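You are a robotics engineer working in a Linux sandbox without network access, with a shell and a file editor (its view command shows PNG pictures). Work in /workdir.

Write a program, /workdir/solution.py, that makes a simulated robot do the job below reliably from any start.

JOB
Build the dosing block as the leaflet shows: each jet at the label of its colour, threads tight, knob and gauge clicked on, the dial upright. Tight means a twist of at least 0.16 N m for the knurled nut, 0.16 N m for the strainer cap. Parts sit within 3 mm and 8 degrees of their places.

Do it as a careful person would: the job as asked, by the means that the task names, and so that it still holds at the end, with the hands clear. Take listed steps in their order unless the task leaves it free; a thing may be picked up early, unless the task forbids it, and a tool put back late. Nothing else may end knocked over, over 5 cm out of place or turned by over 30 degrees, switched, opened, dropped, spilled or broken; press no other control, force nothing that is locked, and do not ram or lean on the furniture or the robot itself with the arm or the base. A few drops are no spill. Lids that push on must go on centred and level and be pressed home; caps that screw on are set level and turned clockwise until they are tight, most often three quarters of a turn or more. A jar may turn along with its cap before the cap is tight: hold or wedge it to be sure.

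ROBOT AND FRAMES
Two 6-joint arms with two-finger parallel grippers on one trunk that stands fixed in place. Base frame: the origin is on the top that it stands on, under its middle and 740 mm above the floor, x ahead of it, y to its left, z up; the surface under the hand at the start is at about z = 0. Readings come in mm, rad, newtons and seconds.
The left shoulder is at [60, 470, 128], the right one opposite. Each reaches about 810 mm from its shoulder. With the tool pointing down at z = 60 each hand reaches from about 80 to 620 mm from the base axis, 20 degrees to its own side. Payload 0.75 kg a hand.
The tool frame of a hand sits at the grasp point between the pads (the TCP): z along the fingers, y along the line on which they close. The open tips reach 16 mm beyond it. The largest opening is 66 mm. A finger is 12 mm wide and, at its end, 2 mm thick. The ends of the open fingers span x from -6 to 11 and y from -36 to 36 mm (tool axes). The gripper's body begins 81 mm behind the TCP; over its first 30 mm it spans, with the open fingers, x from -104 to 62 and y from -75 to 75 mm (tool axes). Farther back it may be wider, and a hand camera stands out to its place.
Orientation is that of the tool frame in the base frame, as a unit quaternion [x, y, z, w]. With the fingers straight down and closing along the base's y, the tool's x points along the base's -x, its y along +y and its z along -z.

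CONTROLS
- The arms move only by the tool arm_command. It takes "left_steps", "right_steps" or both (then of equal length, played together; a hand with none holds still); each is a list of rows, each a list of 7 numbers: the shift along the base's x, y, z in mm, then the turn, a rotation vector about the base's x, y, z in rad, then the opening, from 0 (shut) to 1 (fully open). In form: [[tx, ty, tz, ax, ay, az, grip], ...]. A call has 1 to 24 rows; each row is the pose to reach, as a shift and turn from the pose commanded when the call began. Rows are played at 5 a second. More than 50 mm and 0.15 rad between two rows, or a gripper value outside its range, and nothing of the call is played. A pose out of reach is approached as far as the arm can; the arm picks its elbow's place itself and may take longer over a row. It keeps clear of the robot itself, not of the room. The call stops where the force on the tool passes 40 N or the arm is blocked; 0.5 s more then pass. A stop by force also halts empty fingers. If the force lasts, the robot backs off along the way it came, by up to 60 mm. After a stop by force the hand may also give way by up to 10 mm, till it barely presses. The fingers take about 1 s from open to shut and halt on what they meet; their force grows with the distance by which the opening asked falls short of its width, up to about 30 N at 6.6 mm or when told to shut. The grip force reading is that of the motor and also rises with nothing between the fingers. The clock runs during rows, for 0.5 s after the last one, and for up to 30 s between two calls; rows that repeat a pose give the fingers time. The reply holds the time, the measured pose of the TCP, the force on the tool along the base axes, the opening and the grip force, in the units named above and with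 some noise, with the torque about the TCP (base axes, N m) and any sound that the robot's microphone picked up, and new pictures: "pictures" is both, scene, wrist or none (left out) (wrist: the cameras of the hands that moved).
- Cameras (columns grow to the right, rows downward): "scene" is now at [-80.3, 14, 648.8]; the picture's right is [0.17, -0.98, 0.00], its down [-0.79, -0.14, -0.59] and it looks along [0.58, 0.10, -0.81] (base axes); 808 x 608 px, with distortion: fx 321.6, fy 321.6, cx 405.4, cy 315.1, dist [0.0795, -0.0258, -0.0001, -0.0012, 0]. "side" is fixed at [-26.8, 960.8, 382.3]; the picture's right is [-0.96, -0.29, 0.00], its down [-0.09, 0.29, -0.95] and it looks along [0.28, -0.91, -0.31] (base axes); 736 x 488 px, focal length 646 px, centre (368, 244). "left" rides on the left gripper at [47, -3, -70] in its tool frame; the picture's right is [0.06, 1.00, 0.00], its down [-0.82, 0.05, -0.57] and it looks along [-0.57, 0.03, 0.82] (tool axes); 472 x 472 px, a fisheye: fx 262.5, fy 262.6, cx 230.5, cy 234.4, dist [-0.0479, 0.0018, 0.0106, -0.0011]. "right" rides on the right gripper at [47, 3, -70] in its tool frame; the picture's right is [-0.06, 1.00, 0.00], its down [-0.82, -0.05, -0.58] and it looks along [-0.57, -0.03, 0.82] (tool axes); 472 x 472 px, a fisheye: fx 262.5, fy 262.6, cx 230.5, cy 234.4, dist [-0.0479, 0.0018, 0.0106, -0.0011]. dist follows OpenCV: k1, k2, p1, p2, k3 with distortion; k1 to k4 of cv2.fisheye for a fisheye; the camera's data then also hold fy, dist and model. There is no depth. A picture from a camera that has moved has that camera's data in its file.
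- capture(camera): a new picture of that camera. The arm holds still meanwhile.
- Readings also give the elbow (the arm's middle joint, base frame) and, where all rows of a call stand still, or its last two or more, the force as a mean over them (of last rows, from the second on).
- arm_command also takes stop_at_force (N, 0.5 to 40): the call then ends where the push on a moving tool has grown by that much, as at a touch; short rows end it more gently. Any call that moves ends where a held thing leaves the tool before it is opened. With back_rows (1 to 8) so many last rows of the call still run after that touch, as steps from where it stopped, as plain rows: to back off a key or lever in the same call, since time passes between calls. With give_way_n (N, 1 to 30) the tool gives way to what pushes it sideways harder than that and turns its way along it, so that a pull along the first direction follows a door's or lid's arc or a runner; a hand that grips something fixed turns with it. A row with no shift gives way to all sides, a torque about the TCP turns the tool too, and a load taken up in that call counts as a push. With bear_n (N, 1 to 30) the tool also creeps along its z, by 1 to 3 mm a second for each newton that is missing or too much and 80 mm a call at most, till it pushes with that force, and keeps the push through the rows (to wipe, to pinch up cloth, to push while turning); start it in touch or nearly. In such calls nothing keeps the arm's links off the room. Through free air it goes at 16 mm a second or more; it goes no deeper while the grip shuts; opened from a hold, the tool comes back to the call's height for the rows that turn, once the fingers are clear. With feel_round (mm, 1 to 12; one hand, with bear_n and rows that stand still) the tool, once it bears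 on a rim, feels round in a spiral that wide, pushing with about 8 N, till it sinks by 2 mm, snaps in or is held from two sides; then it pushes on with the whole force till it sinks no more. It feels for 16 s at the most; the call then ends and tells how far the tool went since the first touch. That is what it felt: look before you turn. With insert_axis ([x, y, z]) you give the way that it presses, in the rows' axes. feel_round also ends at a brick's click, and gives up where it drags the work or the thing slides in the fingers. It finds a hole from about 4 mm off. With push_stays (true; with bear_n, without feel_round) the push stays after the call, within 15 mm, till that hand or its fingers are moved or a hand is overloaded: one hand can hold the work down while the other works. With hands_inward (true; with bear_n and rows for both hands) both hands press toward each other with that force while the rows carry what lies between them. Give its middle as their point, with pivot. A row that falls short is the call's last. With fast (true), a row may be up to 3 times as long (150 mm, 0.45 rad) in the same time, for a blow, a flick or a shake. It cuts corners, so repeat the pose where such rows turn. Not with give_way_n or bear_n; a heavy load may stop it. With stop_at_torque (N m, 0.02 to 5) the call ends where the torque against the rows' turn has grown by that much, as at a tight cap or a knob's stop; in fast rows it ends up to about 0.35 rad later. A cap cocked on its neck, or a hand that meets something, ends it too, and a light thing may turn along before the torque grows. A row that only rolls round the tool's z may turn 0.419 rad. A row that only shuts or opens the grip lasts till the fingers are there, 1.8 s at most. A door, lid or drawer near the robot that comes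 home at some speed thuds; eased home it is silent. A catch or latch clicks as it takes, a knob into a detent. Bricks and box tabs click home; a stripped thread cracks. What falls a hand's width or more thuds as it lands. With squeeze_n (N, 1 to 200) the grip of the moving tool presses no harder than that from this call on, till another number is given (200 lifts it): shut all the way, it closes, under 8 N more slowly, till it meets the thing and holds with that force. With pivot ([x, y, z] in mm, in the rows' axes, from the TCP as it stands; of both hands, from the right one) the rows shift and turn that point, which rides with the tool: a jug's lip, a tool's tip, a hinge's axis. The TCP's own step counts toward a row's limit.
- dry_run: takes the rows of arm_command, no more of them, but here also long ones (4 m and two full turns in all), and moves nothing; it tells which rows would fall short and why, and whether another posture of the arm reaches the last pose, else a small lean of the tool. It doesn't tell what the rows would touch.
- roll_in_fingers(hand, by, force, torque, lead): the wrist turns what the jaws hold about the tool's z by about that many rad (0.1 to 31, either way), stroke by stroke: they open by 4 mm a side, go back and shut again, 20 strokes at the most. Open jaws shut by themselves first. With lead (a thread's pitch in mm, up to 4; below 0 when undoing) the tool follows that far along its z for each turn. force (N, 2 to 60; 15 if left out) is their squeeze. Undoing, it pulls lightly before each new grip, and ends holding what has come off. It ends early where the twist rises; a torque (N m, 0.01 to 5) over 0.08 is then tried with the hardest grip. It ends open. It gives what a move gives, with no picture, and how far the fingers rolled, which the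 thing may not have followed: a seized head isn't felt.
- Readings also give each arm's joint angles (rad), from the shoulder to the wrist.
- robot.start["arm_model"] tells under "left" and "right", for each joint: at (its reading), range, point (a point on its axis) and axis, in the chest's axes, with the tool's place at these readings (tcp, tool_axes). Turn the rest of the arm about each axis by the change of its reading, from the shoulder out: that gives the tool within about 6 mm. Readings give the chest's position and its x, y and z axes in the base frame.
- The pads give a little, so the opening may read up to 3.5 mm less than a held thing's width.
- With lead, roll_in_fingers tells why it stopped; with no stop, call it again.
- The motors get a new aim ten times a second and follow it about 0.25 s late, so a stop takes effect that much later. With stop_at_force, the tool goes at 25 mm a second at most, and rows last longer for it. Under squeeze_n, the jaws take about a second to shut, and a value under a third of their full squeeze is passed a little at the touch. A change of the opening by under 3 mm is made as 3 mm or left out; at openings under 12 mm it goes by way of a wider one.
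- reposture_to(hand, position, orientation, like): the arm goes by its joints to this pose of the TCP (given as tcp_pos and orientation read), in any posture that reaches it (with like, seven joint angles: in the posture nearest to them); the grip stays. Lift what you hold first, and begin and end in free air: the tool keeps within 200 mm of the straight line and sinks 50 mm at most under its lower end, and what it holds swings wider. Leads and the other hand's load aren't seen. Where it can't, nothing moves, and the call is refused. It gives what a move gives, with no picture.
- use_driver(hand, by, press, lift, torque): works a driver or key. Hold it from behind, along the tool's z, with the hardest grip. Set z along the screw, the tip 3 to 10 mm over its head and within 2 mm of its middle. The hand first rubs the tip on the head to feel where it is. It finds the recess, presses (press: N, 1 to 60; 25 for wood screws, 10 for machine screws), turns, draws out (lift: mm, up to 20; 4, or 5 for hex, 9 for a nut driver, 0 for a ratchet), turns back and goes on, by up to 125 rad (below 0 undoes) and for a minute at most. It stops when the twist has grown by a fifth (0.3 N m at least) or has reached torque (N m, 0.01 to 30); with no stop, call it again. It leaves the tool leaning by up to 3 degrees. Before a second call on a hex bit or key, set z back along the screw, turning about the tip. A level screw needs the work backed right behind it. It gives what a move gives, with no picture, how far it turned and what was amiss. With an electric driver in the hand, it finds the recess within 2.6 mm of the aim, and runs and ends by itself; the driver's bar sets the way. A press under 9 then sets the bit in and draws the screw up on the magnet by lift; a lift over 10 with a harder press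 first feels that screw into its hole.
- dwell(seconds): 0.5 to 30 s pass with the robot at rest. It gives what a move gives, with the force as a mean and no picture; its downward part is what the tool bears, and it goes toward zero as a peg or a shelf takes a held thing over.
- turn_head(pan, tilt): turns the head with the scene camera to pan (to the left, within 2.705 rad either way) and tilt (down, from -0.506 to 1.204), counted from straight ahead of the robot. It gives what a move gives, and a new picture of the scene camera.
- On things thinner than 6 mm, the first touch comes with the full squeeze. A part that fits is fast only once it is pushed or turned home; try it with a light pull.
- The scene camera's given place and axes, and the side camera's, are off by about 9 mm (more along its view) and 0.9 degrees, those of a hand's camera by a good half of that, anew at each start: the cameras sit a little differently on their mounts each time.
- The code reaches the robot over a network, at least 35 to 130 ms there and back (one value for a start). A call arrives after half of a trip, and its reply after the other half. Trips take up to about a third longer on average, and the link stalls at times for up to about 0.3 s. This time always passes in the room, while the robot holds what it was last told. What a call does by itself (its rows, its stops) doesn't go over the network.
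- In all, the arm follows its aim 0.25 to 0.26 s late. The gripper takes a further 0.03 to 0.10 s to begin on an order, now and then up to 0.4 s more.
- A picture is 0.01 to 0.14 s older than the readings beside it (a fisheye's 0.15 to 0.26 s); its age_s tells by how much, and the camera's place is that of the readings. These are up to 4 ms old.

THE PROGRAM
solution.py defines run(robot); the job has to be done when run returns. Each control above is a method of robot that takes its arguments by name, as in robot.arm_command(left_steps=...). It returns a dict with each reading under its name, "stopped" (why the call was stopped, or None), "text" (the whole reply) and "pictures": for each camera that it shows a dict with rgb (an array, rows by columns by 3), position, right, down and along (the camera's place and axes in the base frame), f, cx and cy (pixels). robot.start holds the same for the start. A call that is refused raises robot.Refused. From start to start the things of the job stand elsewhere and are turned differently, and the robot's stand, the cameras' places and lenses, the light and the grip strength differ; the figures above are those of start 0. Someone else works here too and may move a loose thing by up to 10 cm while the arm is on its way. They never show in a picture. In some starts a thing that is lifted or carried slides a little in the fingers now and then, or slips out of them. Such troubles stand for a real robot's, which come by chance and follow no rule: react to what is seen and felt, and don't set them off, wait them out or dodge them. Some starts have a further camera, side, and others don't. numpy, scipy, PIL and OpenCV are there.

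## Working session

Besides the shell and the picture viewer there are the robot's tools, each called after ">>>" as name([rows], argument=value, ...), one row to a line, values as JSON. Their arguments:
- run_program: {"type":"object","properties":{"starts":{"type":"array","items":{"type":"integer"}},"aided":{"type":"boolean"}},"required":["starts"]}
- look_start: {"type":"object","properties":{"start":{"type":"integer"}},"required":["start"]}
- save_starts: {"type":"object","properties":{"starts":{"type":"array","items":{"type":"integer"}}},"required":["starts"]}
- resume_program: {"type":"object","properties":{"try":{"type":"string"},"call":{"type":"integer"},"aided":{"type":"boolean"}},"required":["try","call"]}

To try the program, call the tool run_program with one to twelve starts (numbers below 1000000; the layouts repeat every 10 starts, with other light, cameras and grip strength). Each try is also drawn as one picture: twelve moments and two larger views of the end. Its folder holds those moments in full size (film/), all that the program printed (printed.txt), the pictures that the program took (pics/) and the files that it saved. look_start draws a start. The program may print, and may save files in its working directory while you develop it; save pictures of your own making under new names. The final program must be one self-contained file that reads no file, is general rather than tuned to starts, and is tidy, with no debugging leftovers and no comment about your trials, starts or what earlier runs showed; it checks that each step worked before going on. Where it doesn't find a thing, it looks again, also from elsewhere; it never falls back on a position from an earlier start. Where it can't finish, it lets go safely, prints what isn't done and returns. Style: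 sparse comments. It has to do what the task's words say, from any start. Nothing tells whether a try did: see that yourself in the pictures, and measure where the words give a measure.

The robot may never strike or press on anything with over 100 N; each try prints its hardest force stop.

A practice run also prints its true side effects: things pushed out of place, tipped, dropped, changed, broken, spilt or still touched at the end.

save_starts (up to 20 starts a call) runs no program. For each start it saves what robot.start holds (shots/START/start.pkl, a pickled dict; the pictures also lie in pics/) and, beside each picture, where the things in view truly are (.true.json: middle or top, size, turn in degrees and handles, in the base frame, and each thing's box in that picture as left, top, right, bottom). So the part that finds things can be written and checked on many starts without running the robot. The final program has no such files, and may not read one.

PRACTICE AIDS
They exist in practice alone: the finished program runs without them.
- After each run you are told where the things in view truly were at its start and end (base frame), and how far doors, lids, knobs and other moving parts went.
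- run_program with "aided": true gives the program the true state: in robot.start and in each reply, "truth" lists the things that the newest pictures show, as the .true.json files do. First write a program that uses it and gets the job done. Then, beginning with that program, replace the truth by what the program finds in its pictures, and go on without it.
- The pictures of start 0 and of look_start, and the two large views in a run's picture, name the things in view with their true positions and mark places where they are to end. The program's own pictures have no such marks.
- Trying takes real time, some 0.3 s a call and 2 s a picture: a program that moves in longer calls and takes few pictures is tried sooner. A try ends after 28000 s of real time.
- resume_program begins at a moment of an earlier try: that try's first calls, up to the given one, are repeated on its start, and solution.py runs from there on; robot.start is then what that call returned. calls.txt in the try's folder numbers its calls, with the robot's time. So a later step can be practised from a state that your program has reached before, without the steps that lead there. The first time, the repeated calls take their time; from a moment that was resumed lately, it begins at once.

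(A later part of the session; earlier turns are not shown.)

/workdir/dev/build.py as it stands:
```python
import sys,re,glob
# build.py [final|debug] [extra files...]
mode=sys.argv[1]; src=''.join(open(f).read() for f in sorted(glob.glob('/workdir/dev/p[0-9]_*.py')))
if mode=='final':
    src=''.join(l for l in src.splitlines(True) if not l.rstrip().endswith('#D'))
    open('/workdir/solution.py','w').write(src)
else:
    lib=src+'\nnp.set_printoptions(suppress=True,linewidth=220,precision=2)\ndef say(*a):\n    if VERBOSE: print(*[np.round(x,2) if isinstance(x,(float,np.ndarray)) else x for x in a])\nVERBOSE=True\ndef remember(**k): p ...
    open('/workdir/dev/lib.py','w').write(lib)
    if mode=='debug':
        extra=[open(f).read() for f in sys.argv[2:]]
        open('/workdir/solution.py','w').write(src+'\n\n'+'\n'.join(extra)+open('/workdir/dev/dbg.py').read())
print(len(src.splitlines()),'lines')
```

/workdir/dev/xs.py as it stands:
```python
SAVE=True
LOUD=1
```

View /tmp/a.png

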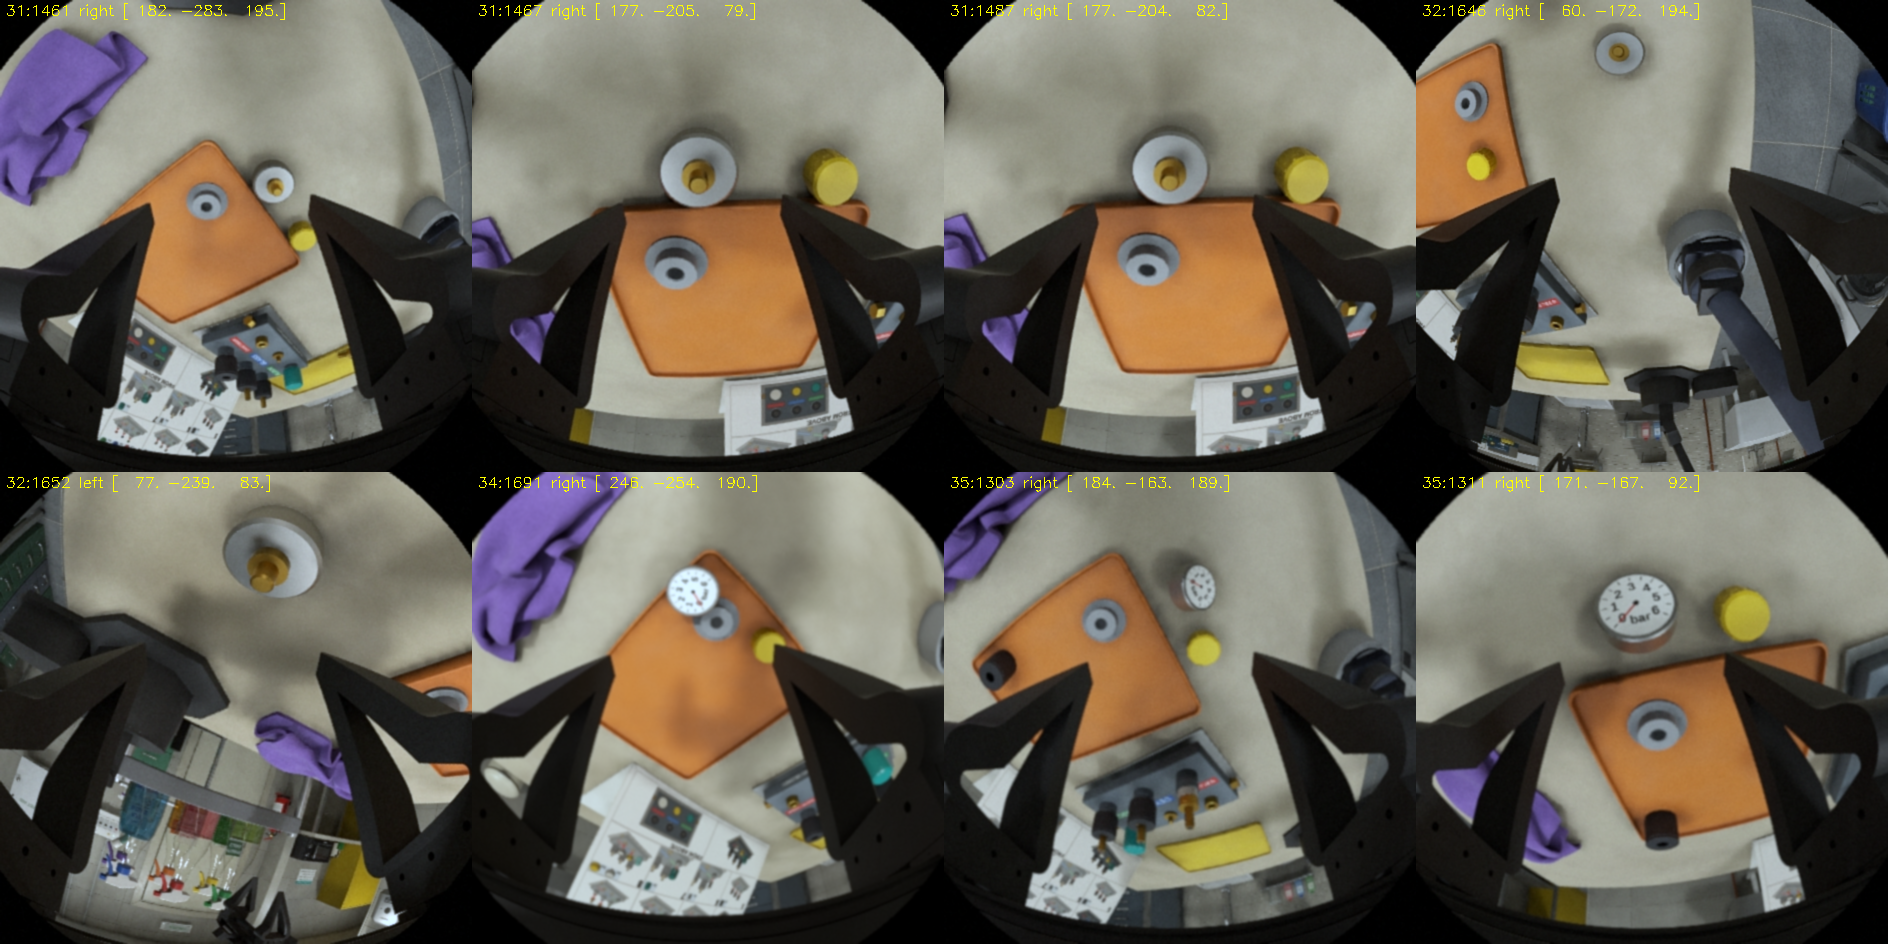

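```bash
cd /workdir/dev; wc -l p*.py dbg.py xs.py xd.py build.py; cat p2_arm.py
```

```text
  378 p1_vision.py
  349 p2_arm.py
  261 p3_parts.py
  745 p4_job.py
   62 dbg.py
    2 xs.py
   32 xd.py
   13 build.py
 1842 total


# ---------------------------------------------------------------- arms

JOINTS = [0, 1, 3, 4, 5, 6]
FULL_GAP, TIP = 66.0, 16.0
TIP_FRONT, TIP_BACK = 7.9, -1.65
PAD = (TIP_FRONT + TIP_BACK) / 2
CRUISE = 180.0


def finger_edges(gap):
    parts = []
    for side in (1, -1):
        front, back = (np.array([x, side * gap / 2, TIP]) for x in (TIP_FRONT, TIP_BACK))
        parts += [line(front, back, -side * EY, 5, LIGHTER),
                  line(back, back + [-12.2, side * 3.2, -36], -side * EY, 14, LIGHTER),
                  line(front + [0, side * 3.1, 0], front + [5.1, side * 10.8, -22], EX + EZ, 14, LIGHTER)]
    return Edges.join(parts)


def finger_hull(gap, side, rises):
    """Points round a finger's cross-sections, at these distances from its tip."""
    return np.array([[x, side * (gap / 2 + y), TIP - h] for h in rises
                     for x in np.linspace(TIP_FRONT + 0.3 * h, TIP_BACK - 0.38 * h, 4) for y in (0, 3 + 0.4 * h)])


class Chain:
    """The joints of one arm."""

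    def __init__(self, start, side):
        model = start["arm_model"][side]
        chest = Pose(start["chest position"], np.array(start["chest axes"]).T)
        self.at, self.range = np.array(model["at"])[JOINTS], np.array(model["range"])[JOINTS]
        self.points = chest(np.array(model["point"])[JOINTS])
        self.axes = unit(np.array(model["axis"])[JOINTS] @ chest.R.T)
        self.tool = chest * Pose(model["tcp"], Rotation.from_matrix(np.array(model["tool_axes"]).T).as_matrix())
        self.shoulder = self.points[0]

    def forward(self, joints):
        """The tool's pose and its change with each joint."""
        link, axes, points = Pose(), [], []
        for axis, point, turn in zip(self.axes, self.points, joints - self.at):
            axes.append(link.R @ axis)
            points.append(link(point))
            R = rot(axis * turn)
            link = link * Pose(point - R @ point, R)
        pose = link * self.tool
        return pose, np.r_[np.cross(axes, pose.p - points).T, np.transpose(axes)]

    def inverse(self, target):
        """The joint angles for a pose, or None where it is out of reach."""
        joints = self.at.copy()
        joints[0] += self.axes[0, 2] * wrap(bearing(target.p - self.shoulder) - bearing(self.tool.p - self.shoulder))
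        pose, slope = self.forward(joints)
        joints[5] += bearing(pose.R.T @ target.R[:, 0]) * np.sign(slope[3:, 5] @ pose.axis)
        for _ in range(16):
            pose, slope = self.forward(joints)
            step = np.linalg.lstsq(slope, target.minus(pose), rcond=None)[0]
            joints += step * min(1, 0.4 / max(abs(step).max(), 1e-9))
            if abs(step).max() < 1e-5:
                joints[5] = wrap(joints[5])
                inside = (joints > self.range[:, 0] + 0.08) & (joints < self.range[:, 1] - 0.08)
                return joints if inside.all() and joints[2] > 0.36 else None
        return None


class Arm:
    """An arm with its hand and camera. Poses are true ones, as far as it is calibrated."""

    def __init__(self, robot, side):
        self.robot, self.side = robot, side
        self.chain = Chain(robot.start, side)
        self.errors = np.zeros(11)
        self.gain, self.sounds = np.ones(3), ""
        self.note(robot.start)
        self.grip, self.drag, self.slant = self.gap, 4.0, np.zeros(3)
        self.mount = self.nominal = None

    def note(self, reply):
        self.reply = reply
        self.joints = np.array(reply[self.side + "_joint angles"])[JOINTS]
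        self.read = Pose(reply[self.side + "_tcp_pos"], Rotation.from_quat(reply[self.side + "_orientation"]).as_matrix())
        self.gap = reply[self.side + "_opening"]
        self.force = np.array(reply[self.side + "_ft_force"])
        self.twist = -float(self.read.axis @ reply[self.side + "_wrist_torque"])
        self.sounds += reply.get("heard", "")
        return reply

    @property
    def snapped(self):
        """Whether something was heard to snap in, and not to pop out again."""
        return self.sounds.rfind("snap") > self.sounds.rfind("pop")

    def correction(self, joints, errors):
        """From the read pose to the true one, by the joints' offsets, their sag and the base's shift."""
        pose, slope = self.chain.forward(joints)
        bent = joints + errors[:6]
        bent[1:3] += errors[6:8] * slope[2, 1:3] / 400
        return Pose(errors[8:]) * self.chain.forward(bent)[0] * pose.inv()

    @property
    def pose(self):
        return self.correction(self.joints, self.errors) * self.read

    def solve(self, target):
        """The joint readings at which the tool is at the target, or None."""
        joints = self.joints
        for _ in range(2):
            joints = self.chain.inverse(self.correction(joints, self.errors).inv() * target)
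            if joints is None:
                break
        return joints

    def leaned(self, target, most=0.7):
        """The pose with the least outward lean that makes it reachable, or None."""
        across = heading(bearing(target.p - self.chain.shoulder) - np.pi / 2)
        for lean in np.arange(0, most + 0.01, 0.04):
            pose = Pose(target.p, rot(across * lean) @ target.R)
            if self.solve(pose) is not None:
                return pose
        return None

    def play(self, steps, grip=None, **options):
        """Plays shifts and turns, each counted from the present command."""
        self.grip = self.grip if grip is None else float(np.clip(grip, 0, FULL_GAP))
        rows = [[*map(float, step), self.grip / FULL_GAP] for step in steps]
        return self.note(self.robot.arm_command(**{self.side + "_steps": rows}, **options))

    def shift(self, step, stride=30.0, **options):
        count = int(max(1, np.ceil(norm(step[:3]) / stride), np.ceil(norm(step[3:]) / 0.12)))
        for rows in np.array_split(np.arange(count), -(-count // 20)):
            reply = self.play([step * (i + 1) / count for i in range(len(rows))], **options)
            if reply["stopped"]:
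                break
        return reply

    def error(self, target):
        """The shift and turn that the readings have to make for the tool to be at the target."""
        return (self.read * self.pose.inv() * target).minus(self.read)

    def move(self, target, stride=30.0):
        if self.shift(self.error(target), stride)["stopped"]:
            raise Trouble(f"the {self.side} arm was stopped on its way")

    def rise(self, height):
        for _ in range(5):
            if self.pose.p[2] > height - 12:
                return
            target = self.pose.up(height - self.pose.p[2])
            if self.solve(target) is None:
                target = self.pose.up(40) if self.pose.p[2] < 125 and self.solve(self.pose.up(40)) is not None else self.leaned(target)
            self.move(target or self.pose.up(20))

    def path(self, target, count):
        """The poses on the way there by the joints, which keeps them within their ranges."""
        end = self.solve(target)
        if end is None:
            raise Trouble(f"the {self.side} arm cannot reach there")
        return [self.chain.forward(joints)[0] for joints in np.linspace(self.joints, end, count + 1)]

    def sweep(self, target):
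        path, last = self.path(target, 8), self.read
        steps = np.array([a.minus(b) for a, b in zip(path, path[1:])])
        path = self.path(target, int(8 * np.linalg.norm(steps.reshape(8, 2, 3) / [[36], [0.125]], axis=2).max()) + 1)
        for first in range(1, len(path), 20):
            rows = path[first:first + 20]
            if self.play([pose.minus(last) for pose in rows])["stopped"]:
                raise Trouble(f"the {self.side} arm was stopped on its way")
            last = rows[-1]

    def reaches(self, target, gap):
        """Whether the tool can come down to the target without meeting the robot itself."""
        above = self.leaned(target.up(max(40, self.pose.p[2] - target.p[2]))) or target
        steps = [pose.minus(self.read) for pose in self.path(above, 4)[1:]] + [self.error(target.up(-2))]
        rows = [[*map(float, step), min(1.0, gap / FULL_GAP)] for step in steps]
        return "fall short" not in self.robot.dry_run(**{self.side + "_steps": rows})["text"]

    def travel(self, target, height=CRUISE):
        self.rise(height)
        self.sweep(self.leaned(target.up(max(0, height - target.p[2]))) or target)
        if target.p[2] < height:
            self.move(target)

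    def park(self):
        rest = Pose(self.chain.shoulder * [1, 1, 0] + [260, 0, 230], DOWN)
        if norm(rest.p - self.pose.p) > 60:
            self.travel(rest, 220)

    def lower(self, target, point, push=6.0, stride=14.0):
        """Lowers the tool in shortening steps and steers the given point of it by the readings.
        Tells whether it touched something before it got there."""
        for count in range(60):
            error = np.r_[target(point) - self.pose(point), target.minus(self.pose)[3:]]
            say("  lower", error * [1, 1, 1, 57.3, 57.3, 57.3], self.force, self.drag)  #D
            if error[2] > -0.7 or "out of reach" in self.reply["text"] and count > 8:
                break
            step = error * [0.7, 0.7, 0, 0.4, 0.4, 0.4]
            step[:3] -= np.cross(step[3:], self.pose.R @ point)
            step[2] = -np.clip(-0.55 * error[2], 1.2 if norm(error[:2]) < 0.8 else 0.6, stride)
            if self.play([step])["stopped"] or self.force[2] > self.drag + push:
                return True
        return False

    def approach(self, target, point):
        """Comes down through free air, and notes the drag of the joints on the way."""
        forces = []
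        while self.pose.p[2] > target.p[2] + 5 and len(forces) < 12:
            error = target.minus(self.pose)
            self.move(self.pose.plus(error * [0.9, 0.9, 0.65, 0.7, 0.7, 0.7]), 14)
            forces.append(self.force[2])
            if self.force[2] > 17:
                return True
        self.drag = float(np.clip(max(forces[-2:], default=self.drag), 1, 9))
        return self.lower(target, point)

    def relax(self):
        """Takes the push off what the tool bears on."""
        for _ in range(20):
            if self.force[2] < self.drag + 2:
                break
            self.play([[0, 0, np.clip((self.force[2] - self.drag) / 5, 0.8, 3), 0, 0, 0]])

    def roll(self, angle, step=np.zeros(6), rate=0.14, **options):
        """Turns the tool clockwise about its commanded axis, which slants from the read one."""
        axis = unit(self.read.axis + self.slant)
        shares = np.linspace(0, 1, int(abs(angle) / rate) + 2)[1:]
        return self.play([np.r_[step[:3] * t, rotvec(rot(step[3:] * t) @ rot(axis * angle * t))] for t in shares], **options)

    def unwind(self, joint, place):
        """Rolls the free tool till its last joint reads so, keeps it in that place, and learns the slant."""
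        for _ in range(8):
            angle = float(np.clip(self.joints[5] - joint, -1.4, 1.4))
            step = np.r_[0.7 * (place.p - self.pose.p), 0.6 * rotvec(swing(self.pose.axis, place.axis))]
            say("  unwind", angle, step * [1, 1, 1, 57.3, 57.3, 57.3], self.slant * 57.3)  #D
            if abs(angle) < 0.2 and norm(step[:3] * [1, 1, 0.5]) < 0.8 and norm(step[3:]) < 0.008:
                break
            before = self.read.axis
            if self.roll(angle * (abs(angle) > 0.2), step)["stopped"]:
                raise Trouble(f"the {self.side} hand was stopped in turning")
            if abs(angle) > 0.8:
                drift = self.read.axis - rot(step[3:]) @ before
                self.slant = self.slant + 0.5 * np.linalg.lstsq(rot(before * angle) - np.eye(3), drift, rcond=1e-3)[0]

    def set_gap(self, gap):
        self.play(np.zeros((3, 6)), gap)

    def open(self):
        if self.grip < FULL_GAP:
            self.set_gap(FULL_GAP)

    def look(self):
        picture = self.play(np.zeros((2, 6)), pictures="wrist")["pictures"][self.side]
        view = View(picture, self.gain)
        if self.nominal is None:
            self.mount = self.nominal = self.read.inv() * view.pose
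        self.read.R = view.pose.R @ self.nominal.R.T
        in_hand = view.at(self.mount)
        view.free[int(view.middle[1] + 0.45 * view.focal[1]):] = 0
        for side in (1, -1):
            corners = in_hand.project(finger_hull(self.gap - 1.5, side, np.arange(-1, 70, 5)))
            cv2.fillConvexPoly(view.free, cv2.convexHull(corners.round().astype(np.int32)), 0)
        return view.at(self.pose * self.mount)


# ---------------------------------------------------------------- calibration

ARM_SPREAD = [0.02, 0.02, 0.03, 0.03, 0.05, 0.05, 0.006, 0.006, 1, 1, 1]
MOUNT_SPREAD = [5, 5, 5, 0.012, 0.012, 0.012]


def weights(info, floor):
    return np.linalg.cholesky(np.linalg.inv(np.linalg.pinv(info) + np.diag(floor) ** 2)).T


class Calibration:
    """Fits an arm's errors and its camera's mount to pictures of the block and of the fingers."""

    def __init__(self, arm, block, known):
        self.arm, self.block, self.home = arm, block, block.pose
        self.spread = np.r_[ARM_SPREAD, MOUNT_SPREAD, [0.5, 0.5, 0.2, 1e-3, 1e-3, 2e-3] if known else [50, 50, 0.2, 1e-3, 1e-3, 0.2]]
        self.shots, self.views, self.fingers = [], [], None

    def add(self, view):
        arm = self.arm
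        score, seen = find_block(view, self.block.pose.p, 60, colours=self.block.colours)
        say("calibration picture", score)  #D
        if score > 0.5:
            match = align(view, seen.outline(view), seen.pose.p, (5, 5, 5, 0.05, 0.05, 0.05), (2, 1.5, 1.5))
            self.shots.append((arm.joints, arm.read, view.pose.inv() * match.motion * seen.pose,
                               weights(match.info, [0.3] * 3 + [0.002] * 3)))
            self.views.append(view)
            self.fit()

    def add_fingers(self):
        view = self.views[0].at(self.arm.mount)
        view.rgb = np.max([v.rgb for v in self.views], 0)
        view.free = np.ones_like(view.free)
        match = align(view, finger_edges(self.arm.gap), np.zeros(3), (4, 4, 4, 0.01, 0.01, 0.01), (14, 10, 7, 4, 3, 2, 2))
        say("fingers", match.score, match.motion.minus(Pose()) * [1, 1, 1, 57.3, 57.3, 57.3])  #D
        if match.score > 0.7:
            self.fingers = match.motion.inv() * self.arm.mount, weights(match.info, [0.5] * 3 + [0.004] * 3)
            self.fit()

    def unpack(self, x):
        x = x * self.spread
        return x[:11], self.arm.nominal.plus(x[11:17]), self.home.plus(x[17:])

    def misfit(self, x):
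        errors, mount, block = self.unpack(x)
        rows = [weight @ (self.arm.correction(joints, errors) * read * mount * seen).minus(block)
                for joints, read, seen, weight in self.shots]
        if self.fingers:
            seen, weight = self.fingers
            rows.append(weight @ (mount * seen.inv()).minus(Pose()))
        return np.concatenate([x, *rows])

    def fit(self):
        result = least_squares(self.misfit, np.zeros(len(self.spread)), loss="soft_l1", f_scale=3)
        self.arm.errors, self.arm.mount, self.block.pose = self.unpack(result.x)
        self.error = float(np.sqrt(np.mean(result.fun[len(self.spread):] ** 2)))
        say("fit", self.error, self.arm.errors[:8] * 1000, self.arm.errors[8:], (result.x * self.spread)[11:] * ([1, 1, 1, 57.3, 57.3, 57.3] * 2))  #D


def calibrate(arm, block, known):
    """Looks at the block from several sides. Unless it is known, the block's pose is fitted too."""
    if not known:
        block.pose = Pose(block.pose.p * [1, 1, 0], rot(bearing(block.pose.R[:, 0]) * EZ))
    calibration = Calibration(arm, block, known)
    arm.open()
    arm.errors = np.zeros(11)
    for roll, out, aside, distance in ((0, 0, 0, 170), (1.2, 0.3, 0, 150), (2.4, 0, 0.25, 130), (0.6, 0.1, -0.3, 110),
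                                       (-0.6, 0.35, 0.2, 110), (-2.4, 0.15, 0, 130), (-1.3, 0, -0.2, 150), (0, 0, 0, 100)):
        middle = block.pose(DECK * EZ)
        azimuth = bearing(middle - arm.chain.shoulder)
        for lean in np.arange(out, 1.0, 0.08):
            R = rot(azimuth * EZ) @ rot([aside, -lean, 0]) @ rot(roll * EZ) @ DOWN
            pose = Pose(middle - R[:, 2] * distance / R[2, 2] ** 2, R)
            if arm.solve(pose) is not None:
                arm.travel(pose, 140 if calibration.shots else CRUISE)
                calibration.add(arm.look())
                break
        if len(calibration.shots) == 1:
            arm.gain = arm.gain * block.white_balance(calibration.views[0].at(arm.pose * arm.mount))
    if len(calibration.shots) < 5:
        raise Trouble(f"the {arm.side} hand's camera does not find the block")
    calibration.add_fingers()
    if calibration.error > 1.6:
        raise Trouble(f"the {arm.side} hand's pictures of the block do not agree")
```

```bash
cd /workdir/dev; cat p3_parts.py
```

```text
# ---------------------------------------------------------------- parts

@dataclass(frozen=True)
class Kind:
    """A round part, from its foot up."""
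    name: str
    layers: tuple      # radius, bottom, top
    rings: tuple       # further visible circles: radius, height
    hue: tuple         # ranges for the colour of its upper face
    saturation: tuple
    value: tuple       # relative to the surroundings
    face: int          # the layer that has this face
    held: int          # the layer that is gripped
    tips: float        # height of the fingertips when gripping
    bore: float = 0.0  # radius of the opening in its foot
    leans: tuple = (1.57,)  # tilts at which it can lie

    @property
    def height(self):
        return max([top for _, _, top in self.layers] + [z for _, z in self.rings])

    @property
    def radius(self):
        return max(radius for radius, _, _ in self.layers)

    @property
    def width(self):
        return 2 * self.layers[self.held][0]

    def likeness(self, rgb, level):
        hsv = cv2.cvtColor(rgb.clip(0, 235).reshape(-1, 1, 3), cv2.COLOR_RGB2HSV).reshape(rgb.shape)
        hue, saturation, value = (hsv[..., 0] + 60) % 360 - 60, hsv[..., 1], rgb.max(-1)
        margins = [np.minimum(x - low, high - x) / soft for x, (low, high), soft in
                   ((hue, self.hue, 5), (saturation, self.saturation, 0.08), (value / level, self.value, 0.12))]
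        return np.clip(np.min(margins, 0) + 0.5, 0, 1)


ANY, VIVID, PALE, BRIGHT = (-99, 999), (0.3, 9), (-9, 0.2), (1.0, 99)
VALVE = Kind("check valve", ((9.5, 0, 13.7), (12.45, 13.7, 26)), ((6.35, 26),), ANY, PALE, BRIGHT, 1, 1, 16.5, 0.0, (1.5,))
JETS = {colour: Kind(colour + " jet", ((5.5, 0, 6.5), (8.75, 6.5, 17)), ((1.0, 17),), hue, VIVID, ANY, 1, 1, 9.0)
        for colour, hue in (("red", (-30, 12)), ("green", (95, 160)), ("blue", (198, 245)))}
TAIL = Kind("hose tail", ((12.75, 0, 13), (5.25, 13, 43)), ((3.45, 43),), (26, 48), (0.4, 9), ANY, 0, 1, 17.0, 9.2, (1.57, 1.82))
NUT = Kind("knurled nut", ((19.3, 0, 38),), ((6.9, 38),), ANY, (-9, 0.45), (-9, 1.0), 0, 0, 14.0, 15.5)
STRAINER = Kind("mesh strainer", ((9.85, 0, 40),), ((9.85, 8.5), (9.85, 36.4)), ANY, PALE, BRIGHT, 0, 0, 22.0)
CAP = Kind("strainer cap", ((18.9, 0, 40.8),), ((16.0, 44),), (160, 195), VIVID, ANY, 0, 0, 17.0, 15.6)
KNOB = Kind("flow knob", ((16.9, 0, 18.6),), ((15.1, 21),), (44, 68), (0.4, 9), ANY, 0, 0, 7.0, 4.3)
GAUGE = Kind("gauge", ((4.8, 0, 17.8), (21.95, 17.8, 37.2)), ((20.05, 38), (1.3, 38)), ANY, PALE, BRIGHT, 1, 1, 21.0, 0.0, (1.57, 0.8))
KINDS = [VALVE, *JETS.values(), TAIL, NUT, STRAINER, CAP, KNOB, GAUGE]


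class Thing:
    def __init__(self, kind, pose, score=0.0):
        self.kind, self.pose, self.score = kind, pose, score

    @property
    def middle(self):
        return self.pose(self.kind.height / 2 * EZ)

    @property
    def lowest(self):
        rise = self.pose.axis[2]
        return self.pose.p[2] + min(z * rise - radius * np.sqrt(max(0, 1 - rise ** 2))
                                    for radius, *ends in self.kind.layers for z in ends)

    @property
    def merit(self):
        return self.score - 0.06 * (self.pose.tilt > 0.2) - 0.05 * (self.pose.tilt > 2.9)

    def outline(self, view, others=()):
        eye, parts = self.pose.inv()(view.pose.p), []
        for radius, bottom, top in self.kind.layers:
            parts += [circle(z * EZ, radius, count=int(12 + 1.6 * radius)) for z in (bottom, top)]
            for side in (1, -1) if norm(eye[:2]) > radius else ():
                out = heading(bearing(eye) + side * np.arccos(radius / norm(eye[:2])))
                parts.append(line(radius * out + bottom * EZ, radius * out + top * EZ, out, int(1 + (top - bottom) / 2.5)))
        parts += [circle(z * EZ, radius, count=int(8 + radius)) for radius, z in self.kind.rings]
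        if self.kind.bore:
            parts.append(circle(np.zeros(3), self.kind.bore, LIGHTER, int(8 + 2 * self.kind.bore)))
        edges = Edges.join(parts).moved(self.pose)
        covered = hidden(edges.points, view.pose.p, self.pose, self.kind.layers, -0.25)
        if eye[2] < self.kind.height:
            covered |= self.pose.inv()(edges.points)[:, 2] > max(self.kind.height, self.kind.layers[-1][2] + 0.2) - 0.1
        for other in others:
            if other is not self:
                covered |= hidden(edges.points, view.pose.p, other.pose, other.kind.layers, 0.5)
        edges = edges.only(~covered)
        cells = np.round(view.project(edges.points) / (1.5 * view.scale(self.middle))) @ [1, 1j]
        return edges.only(np.unique(cells, return_index=True)[1])

    def fit(self, view, spread, reaches, others=(), enough=0.45):
        """Moves the thing to where the picture shows it. The reaches are in mm."""
        if self.kind is GAUGE and unit(view.pose.p - self.middle) @ self.pose.axis > 0.4:
            self.pose, self.score = match_dial(view, self.pose, spread, round(2 * reaches[0]))
            return
        sharp = view.scale(self.middle)
        match = align(view, self.outline(view, others), self.middle, spread, [max(1.5, mm * sharp) for mm in reaches])
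        self.pose, self.score = match.motion * self.pose, match.score * min(1, match.seen / enough)

    def snap(self, view, reach):
        """Shifts the thing level to where its outline matches best."""
        points, along = self.outline(view).data[:, :2].transpose(1, 0, 2)
        uv = view.project(points)
        phase = -np.exp(2j * np.angle((view.project(points + 0.1 * along) - uv) @ [1, 1j]))
        shifts = grid(np.zeros(3), reach, 1.25).reshape(-1, 3)
        moved = uv + (view.project(self.middle + shifts) - view.project(self.middle))[:, None]
        scores = (sample(view.slopes, moved) * np.c_[phase.real, phase.imag]).sum(-1).mean(-1)
        self.pose, self.score = Pose(self.pose.p + shifts[scores.argmax()], self.pose.R), scores.max()

    def right_way_round(self, view):
        """Whether the end that faces the camera is dark where it is open, and only there."""
        kind, eye = self.kind, self.pose.inv()(view.pose.p)
        end = (eye[2] > 0) * kind.height * EZ

        def light(radius):
            return np.median(view.colours(self.pose(circle(end, radius).points)).sum(1))

        if kind in (VALVE, *JETS.values()) and abs(unit(eye)[2]) > 0.6 and view.scale(self.middle) > 1.4:
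            darkest = view.colours(self.pose(grid(end, 1.5, 0.5))).sum(-1).min()
            return (darkest < 0.88 * light(kind.rings[0][0] + 2.3)) == (eye[2] > 0)
        if kind not in (NUT, CAP, KNOB) or -0.1 * norm(eye) < eye[2] < kind.height + 0.1 * norm(eye):
            return True
        dark = 0.7 * light((kind.bore + kind.radius) / 2)
        if eye[2] < 0:
            return light(0.7 * kind.bore) < dark
        return light(0.7 * kind.bore) > dark and (kind is not NUT or light(3) < dark)

    def refine(self, view, others):
        if self.pose.tilt < 0.2:
            self.fit(view, (2, 2, 3, 0.03, 0.03, 1e-4), (1.5, 1, 0.7), others)
        else:
            self.fit(view, (2, 2, 2, 0.05, 0.05, 0.05), (1.5, 1, 0.7), others)

    def colour_share(self, view):
        """How much of its upper face, or of its side if it lies, has its kind's colour."""
        radius, bottom, top = self.kind.layers[self.kind.face]
        if abs(self.pose.axis[2]) > 0.7:
            points = self.pose(circle((top if self.pose.axis[2] > 0 else bottom) * EZ, 0.78 * radius).points)
        else:
            toward = unit(view.pose.p - self.middle + 100 * EZ)
            toward = unit(toward - self.pose.axis * (toward @ self.pose.axis))
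            points = np.array([self.pose(z * EZ) + radius * rot(self.pose.axis * turn) @ toward
                               for z in np.linspace(bottom + 1.5, top - 1.5, 6) for turn in (-0.5, 0, 0.5)])
        rgb = view.colours(points[view.sees(points)]) if view.sees(points).sum() > 8 else np.zeros((1, 3), np.float32)
        glare = 0.4 * (self.kind is TAIL) * (rgb.min(1) > view.level)
        return float(np.maximum(self.kind.likeness(rgb, view.level), glare).mean())


def patches(view, kind, points):
    """How much a round or distinct patch of the kind's colour and size shows at each point of a grid."""
    step, radius = norm(points[0, 1] - points[0, 0]), kind.layers[kind.face][0]
    seen, rgb = view.sees(points).astype(np.float32), view.colours(points)
    offsets = grid(np.zeros(3), step * np.ceil((radius + 7) / step), step) @ [1, 1j, 0]

    def mean(values, inner, outer, weight=1.0):
        ring = ((abs(offsets) >= inner) & (abs(offsets) <= outer)).astype(np.float32)
        return cv2.filter2D(values * seen, -1, ring * weight) / np.maximum(cv2.filter2D(seen, -1, ring), 0.7 * ring.sum())

    like = kind.likeness(rgb, view.level)
    slope, phase = edge_directions(rgb, 0.003), np.exp(2j * np.angle(offsets))
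    roundness = sum(mean(part(slope), radius - 1.2, radius + 1.2, part(phase)) for part in (np.real, np.imag))
    return mean(like, 0.5 * radius, radius) * (roundness + 0.5) - 0.5 * mean(like, radius + 1.5, radius + 7)


def settle(view, trials):
    """The likeliest of these roughly placed things, fitted to the picture."""
    for thing in trials:
        thing.snap(view, 1.25 * round(4 + 0.4 * thing.kind.radius))
    trials = sorted(trials, key=lambda trial: -trial.score)[:5]
    for thing in trials:
        level = abs(thing.pose.axis[2]) > 0.99
        thing.fit(view, (2, 2, 2, 1e-4, 1e-4, 1e-4) if level else (2, 2, 2, 0.05, 0.05, 0.15), (3, 2))
        if thing.score > 0.2:
            thing.fit(view, (2, 2, 4, 0.03, 0.03, 1e-4) if level else (2, 2, 3, 0.08, 0.08, 0.1), (2, 1.5, 1, 0.7),
                      enough=0.6 if thing.pose.tilt < 0.2 else 0.85)
    return trials


def detect(view, kind, centre, half, floor, allowed, fallen=False):
    """The things of this kind that the picture shows round the centre, where it is allowed."""
    def guess(place, R):
        thing, ray = Thing(kind, Pose(R=R)), place - view.pose.p
        patch = thing.pose(np.mean(kind.layers[kind.face][1:]) * EZ)
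        thing.pose.p = place + (patch[2] - thing.lowest + floor - place[2]) * ray / ray[2] - patch
        return thing

    def likely(place, turns):
        return [thing for thing in settle(view, [guess(place, R) for R in turns])
                if thing.merit > (0.5 if kind.saturation is VIVID else 0.58) and -7 < thing.lowest - floor < 12
                and thing.colour_share(view) > 0.42 and thing.right_way_round(view)]

    points = grid(np.r_[centre[:2], floor + kind.layers[kind.face][2]], half + 2 * kind.radius, 1.5)
    merit = patches(view, kind, points)
    peaks = (merit == cv2.dilate(merit, np.ones((11, 11)))) & (merit > 0.2)
    places = [p for p in points[peaks][np.argsort(-merit[peaks])] if apart(p, centre) < half and allowed(p)][:6]
    trials = [likely(place, [np.eye(3)]) for place in places]
    if fallen and not any(thing.score > 0.72 for things in trials for thing in things):
        turns = [rot(heading(spin) * tilt) for spin in SPINS for tilt in kind.leans] + [DOWN] * (kind not in (TAIL, STRAINER))
        for place, things in zip(places, trials):
            if apart(place, view.pose.p) < 0.9 * view.pose.p[2]:
                things += likely(place, turns)
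    return [max(things, key=lambda thing: thing.merit) for things in trials if things]


def standard(values):
    return unit(values - values.mean())


DIAL = np.linalg.norm(grid(np.zeros(3), 20, 0.5), axis=-1) < 19


@functools.cache
def dial_print(blur, degrees):
    """The ink on the gauge's dial, at two pixels to a millimetre."""
    def at(radius, mark):
        return np.round(200 + 10 * radius * heading(np.radians(222 - 22 * mark))[:2] * [1, -1]).astype(int)

    ink = np.zeros((401, 401), np.uint8)
    for mark in range(13):
        cv2.line(ink, at(16.1, mark), at(18.5, mark), 255, 6)
    for text, middle in [(str(bar), at(11.6, 2 * bar)) for bar in range(7)] + [("bar", np.array([200, 306]))]:
        size = np.array(cv2.getTextSize(text, cv2.FONT_HERSHEY_SIMPLEX, 2, 1)[0])
        cv2.putText(ink, text, middle - size * [1, -1] // 2, cv2.FONT_HERSHEY_SIMPLEX, 2, 255, 8)
    cv2.line(ink, at(0, 0), at(14, 0), 255, 10)
    cv2.circle(ink, at(0, 0), 16, 255, -1)
    ink = cv2.warpAffine(ink, cv2.getRotationMatrix2D((200, 200), degrees, 1), ink.shape)
    ink = np.sqrt(cv2.GaussianBlur(ink.astype(np.float32), (0, 0), 10 * blur)[::-5, ::5] + 20)
    ink[DIAL], ink[~DIAL] = standard(ink[DIAL]), 0
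    return ink


def match_dial(view, pose, spread, reach):
    """The gauge's pose by the print on its dial, with y toward the dial's top, and how well that matches."""
    top = GAUGE.height * EZ
    blur = round(float(np.hypot(0.45, 1.1 / view.scale(pose(top)))) * 4) / 4

    def marks(pose, half=20):
        light = np.log(view.colours(pose(grid(top, half, 0.5)))[..., 1] + 20)
        dark = cv2.morphologyEx(light, cv2.MORPH_BLACKHAT, cv2.getStructuringElement(cv2.MORPH_ELLIPSE, (11, 11)))
        return np.sqrt(cv2.GaussianBlur(dark, (0, 0), 0.7) + 0.02)

    patch, options = marks(pose, 20 + reach), []
    for degrees in range(0, 360, 6):
        _, score, _, corner = cv2.minMaxLoc(cv2.matchTemplate(patch, dial_print(blur, degrees), cv2.TM_CCORR))
        options.append((-score, Pose([*(np.array(corner) / 2 - reach), 0], rot(np.radians(degrees) * EZ))))
    start, scale = pose * cheapest(options)[1], np.r_[spread[:5], 0.1]

    def moved(x):
        return about(start(top), np.r_[(x * scale)[:5], 0]) * start * Pose(R=rot(x[5] * scale[5] * EZ))

    def misfit(x):
        return standard(marks(moved(x))[DIAL]) - dial_print(blur, 0)[DIAL]

    x, steps = np.zeros(6), np.diag(np.minimum([0.15, 0.15, 0.5, 0.02, 0.02, 0.01] / scale, 1))
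    if norm(misfit(x)) > 1.1:
        return pose, 0.0
    for _ in range(6):
        slope = np.array([(misfit(x + step) - misfit(x - step)) / (2 * step.sum()) for step in steps]).T
        x = np.linalg.solve(slope.T @ slope + 0.002 * np.eye(6), slope.T @ (slope @ x - misfit(x)))
    return moved(x), 1 - norm(misfit(x)) ** 2 / 2
```

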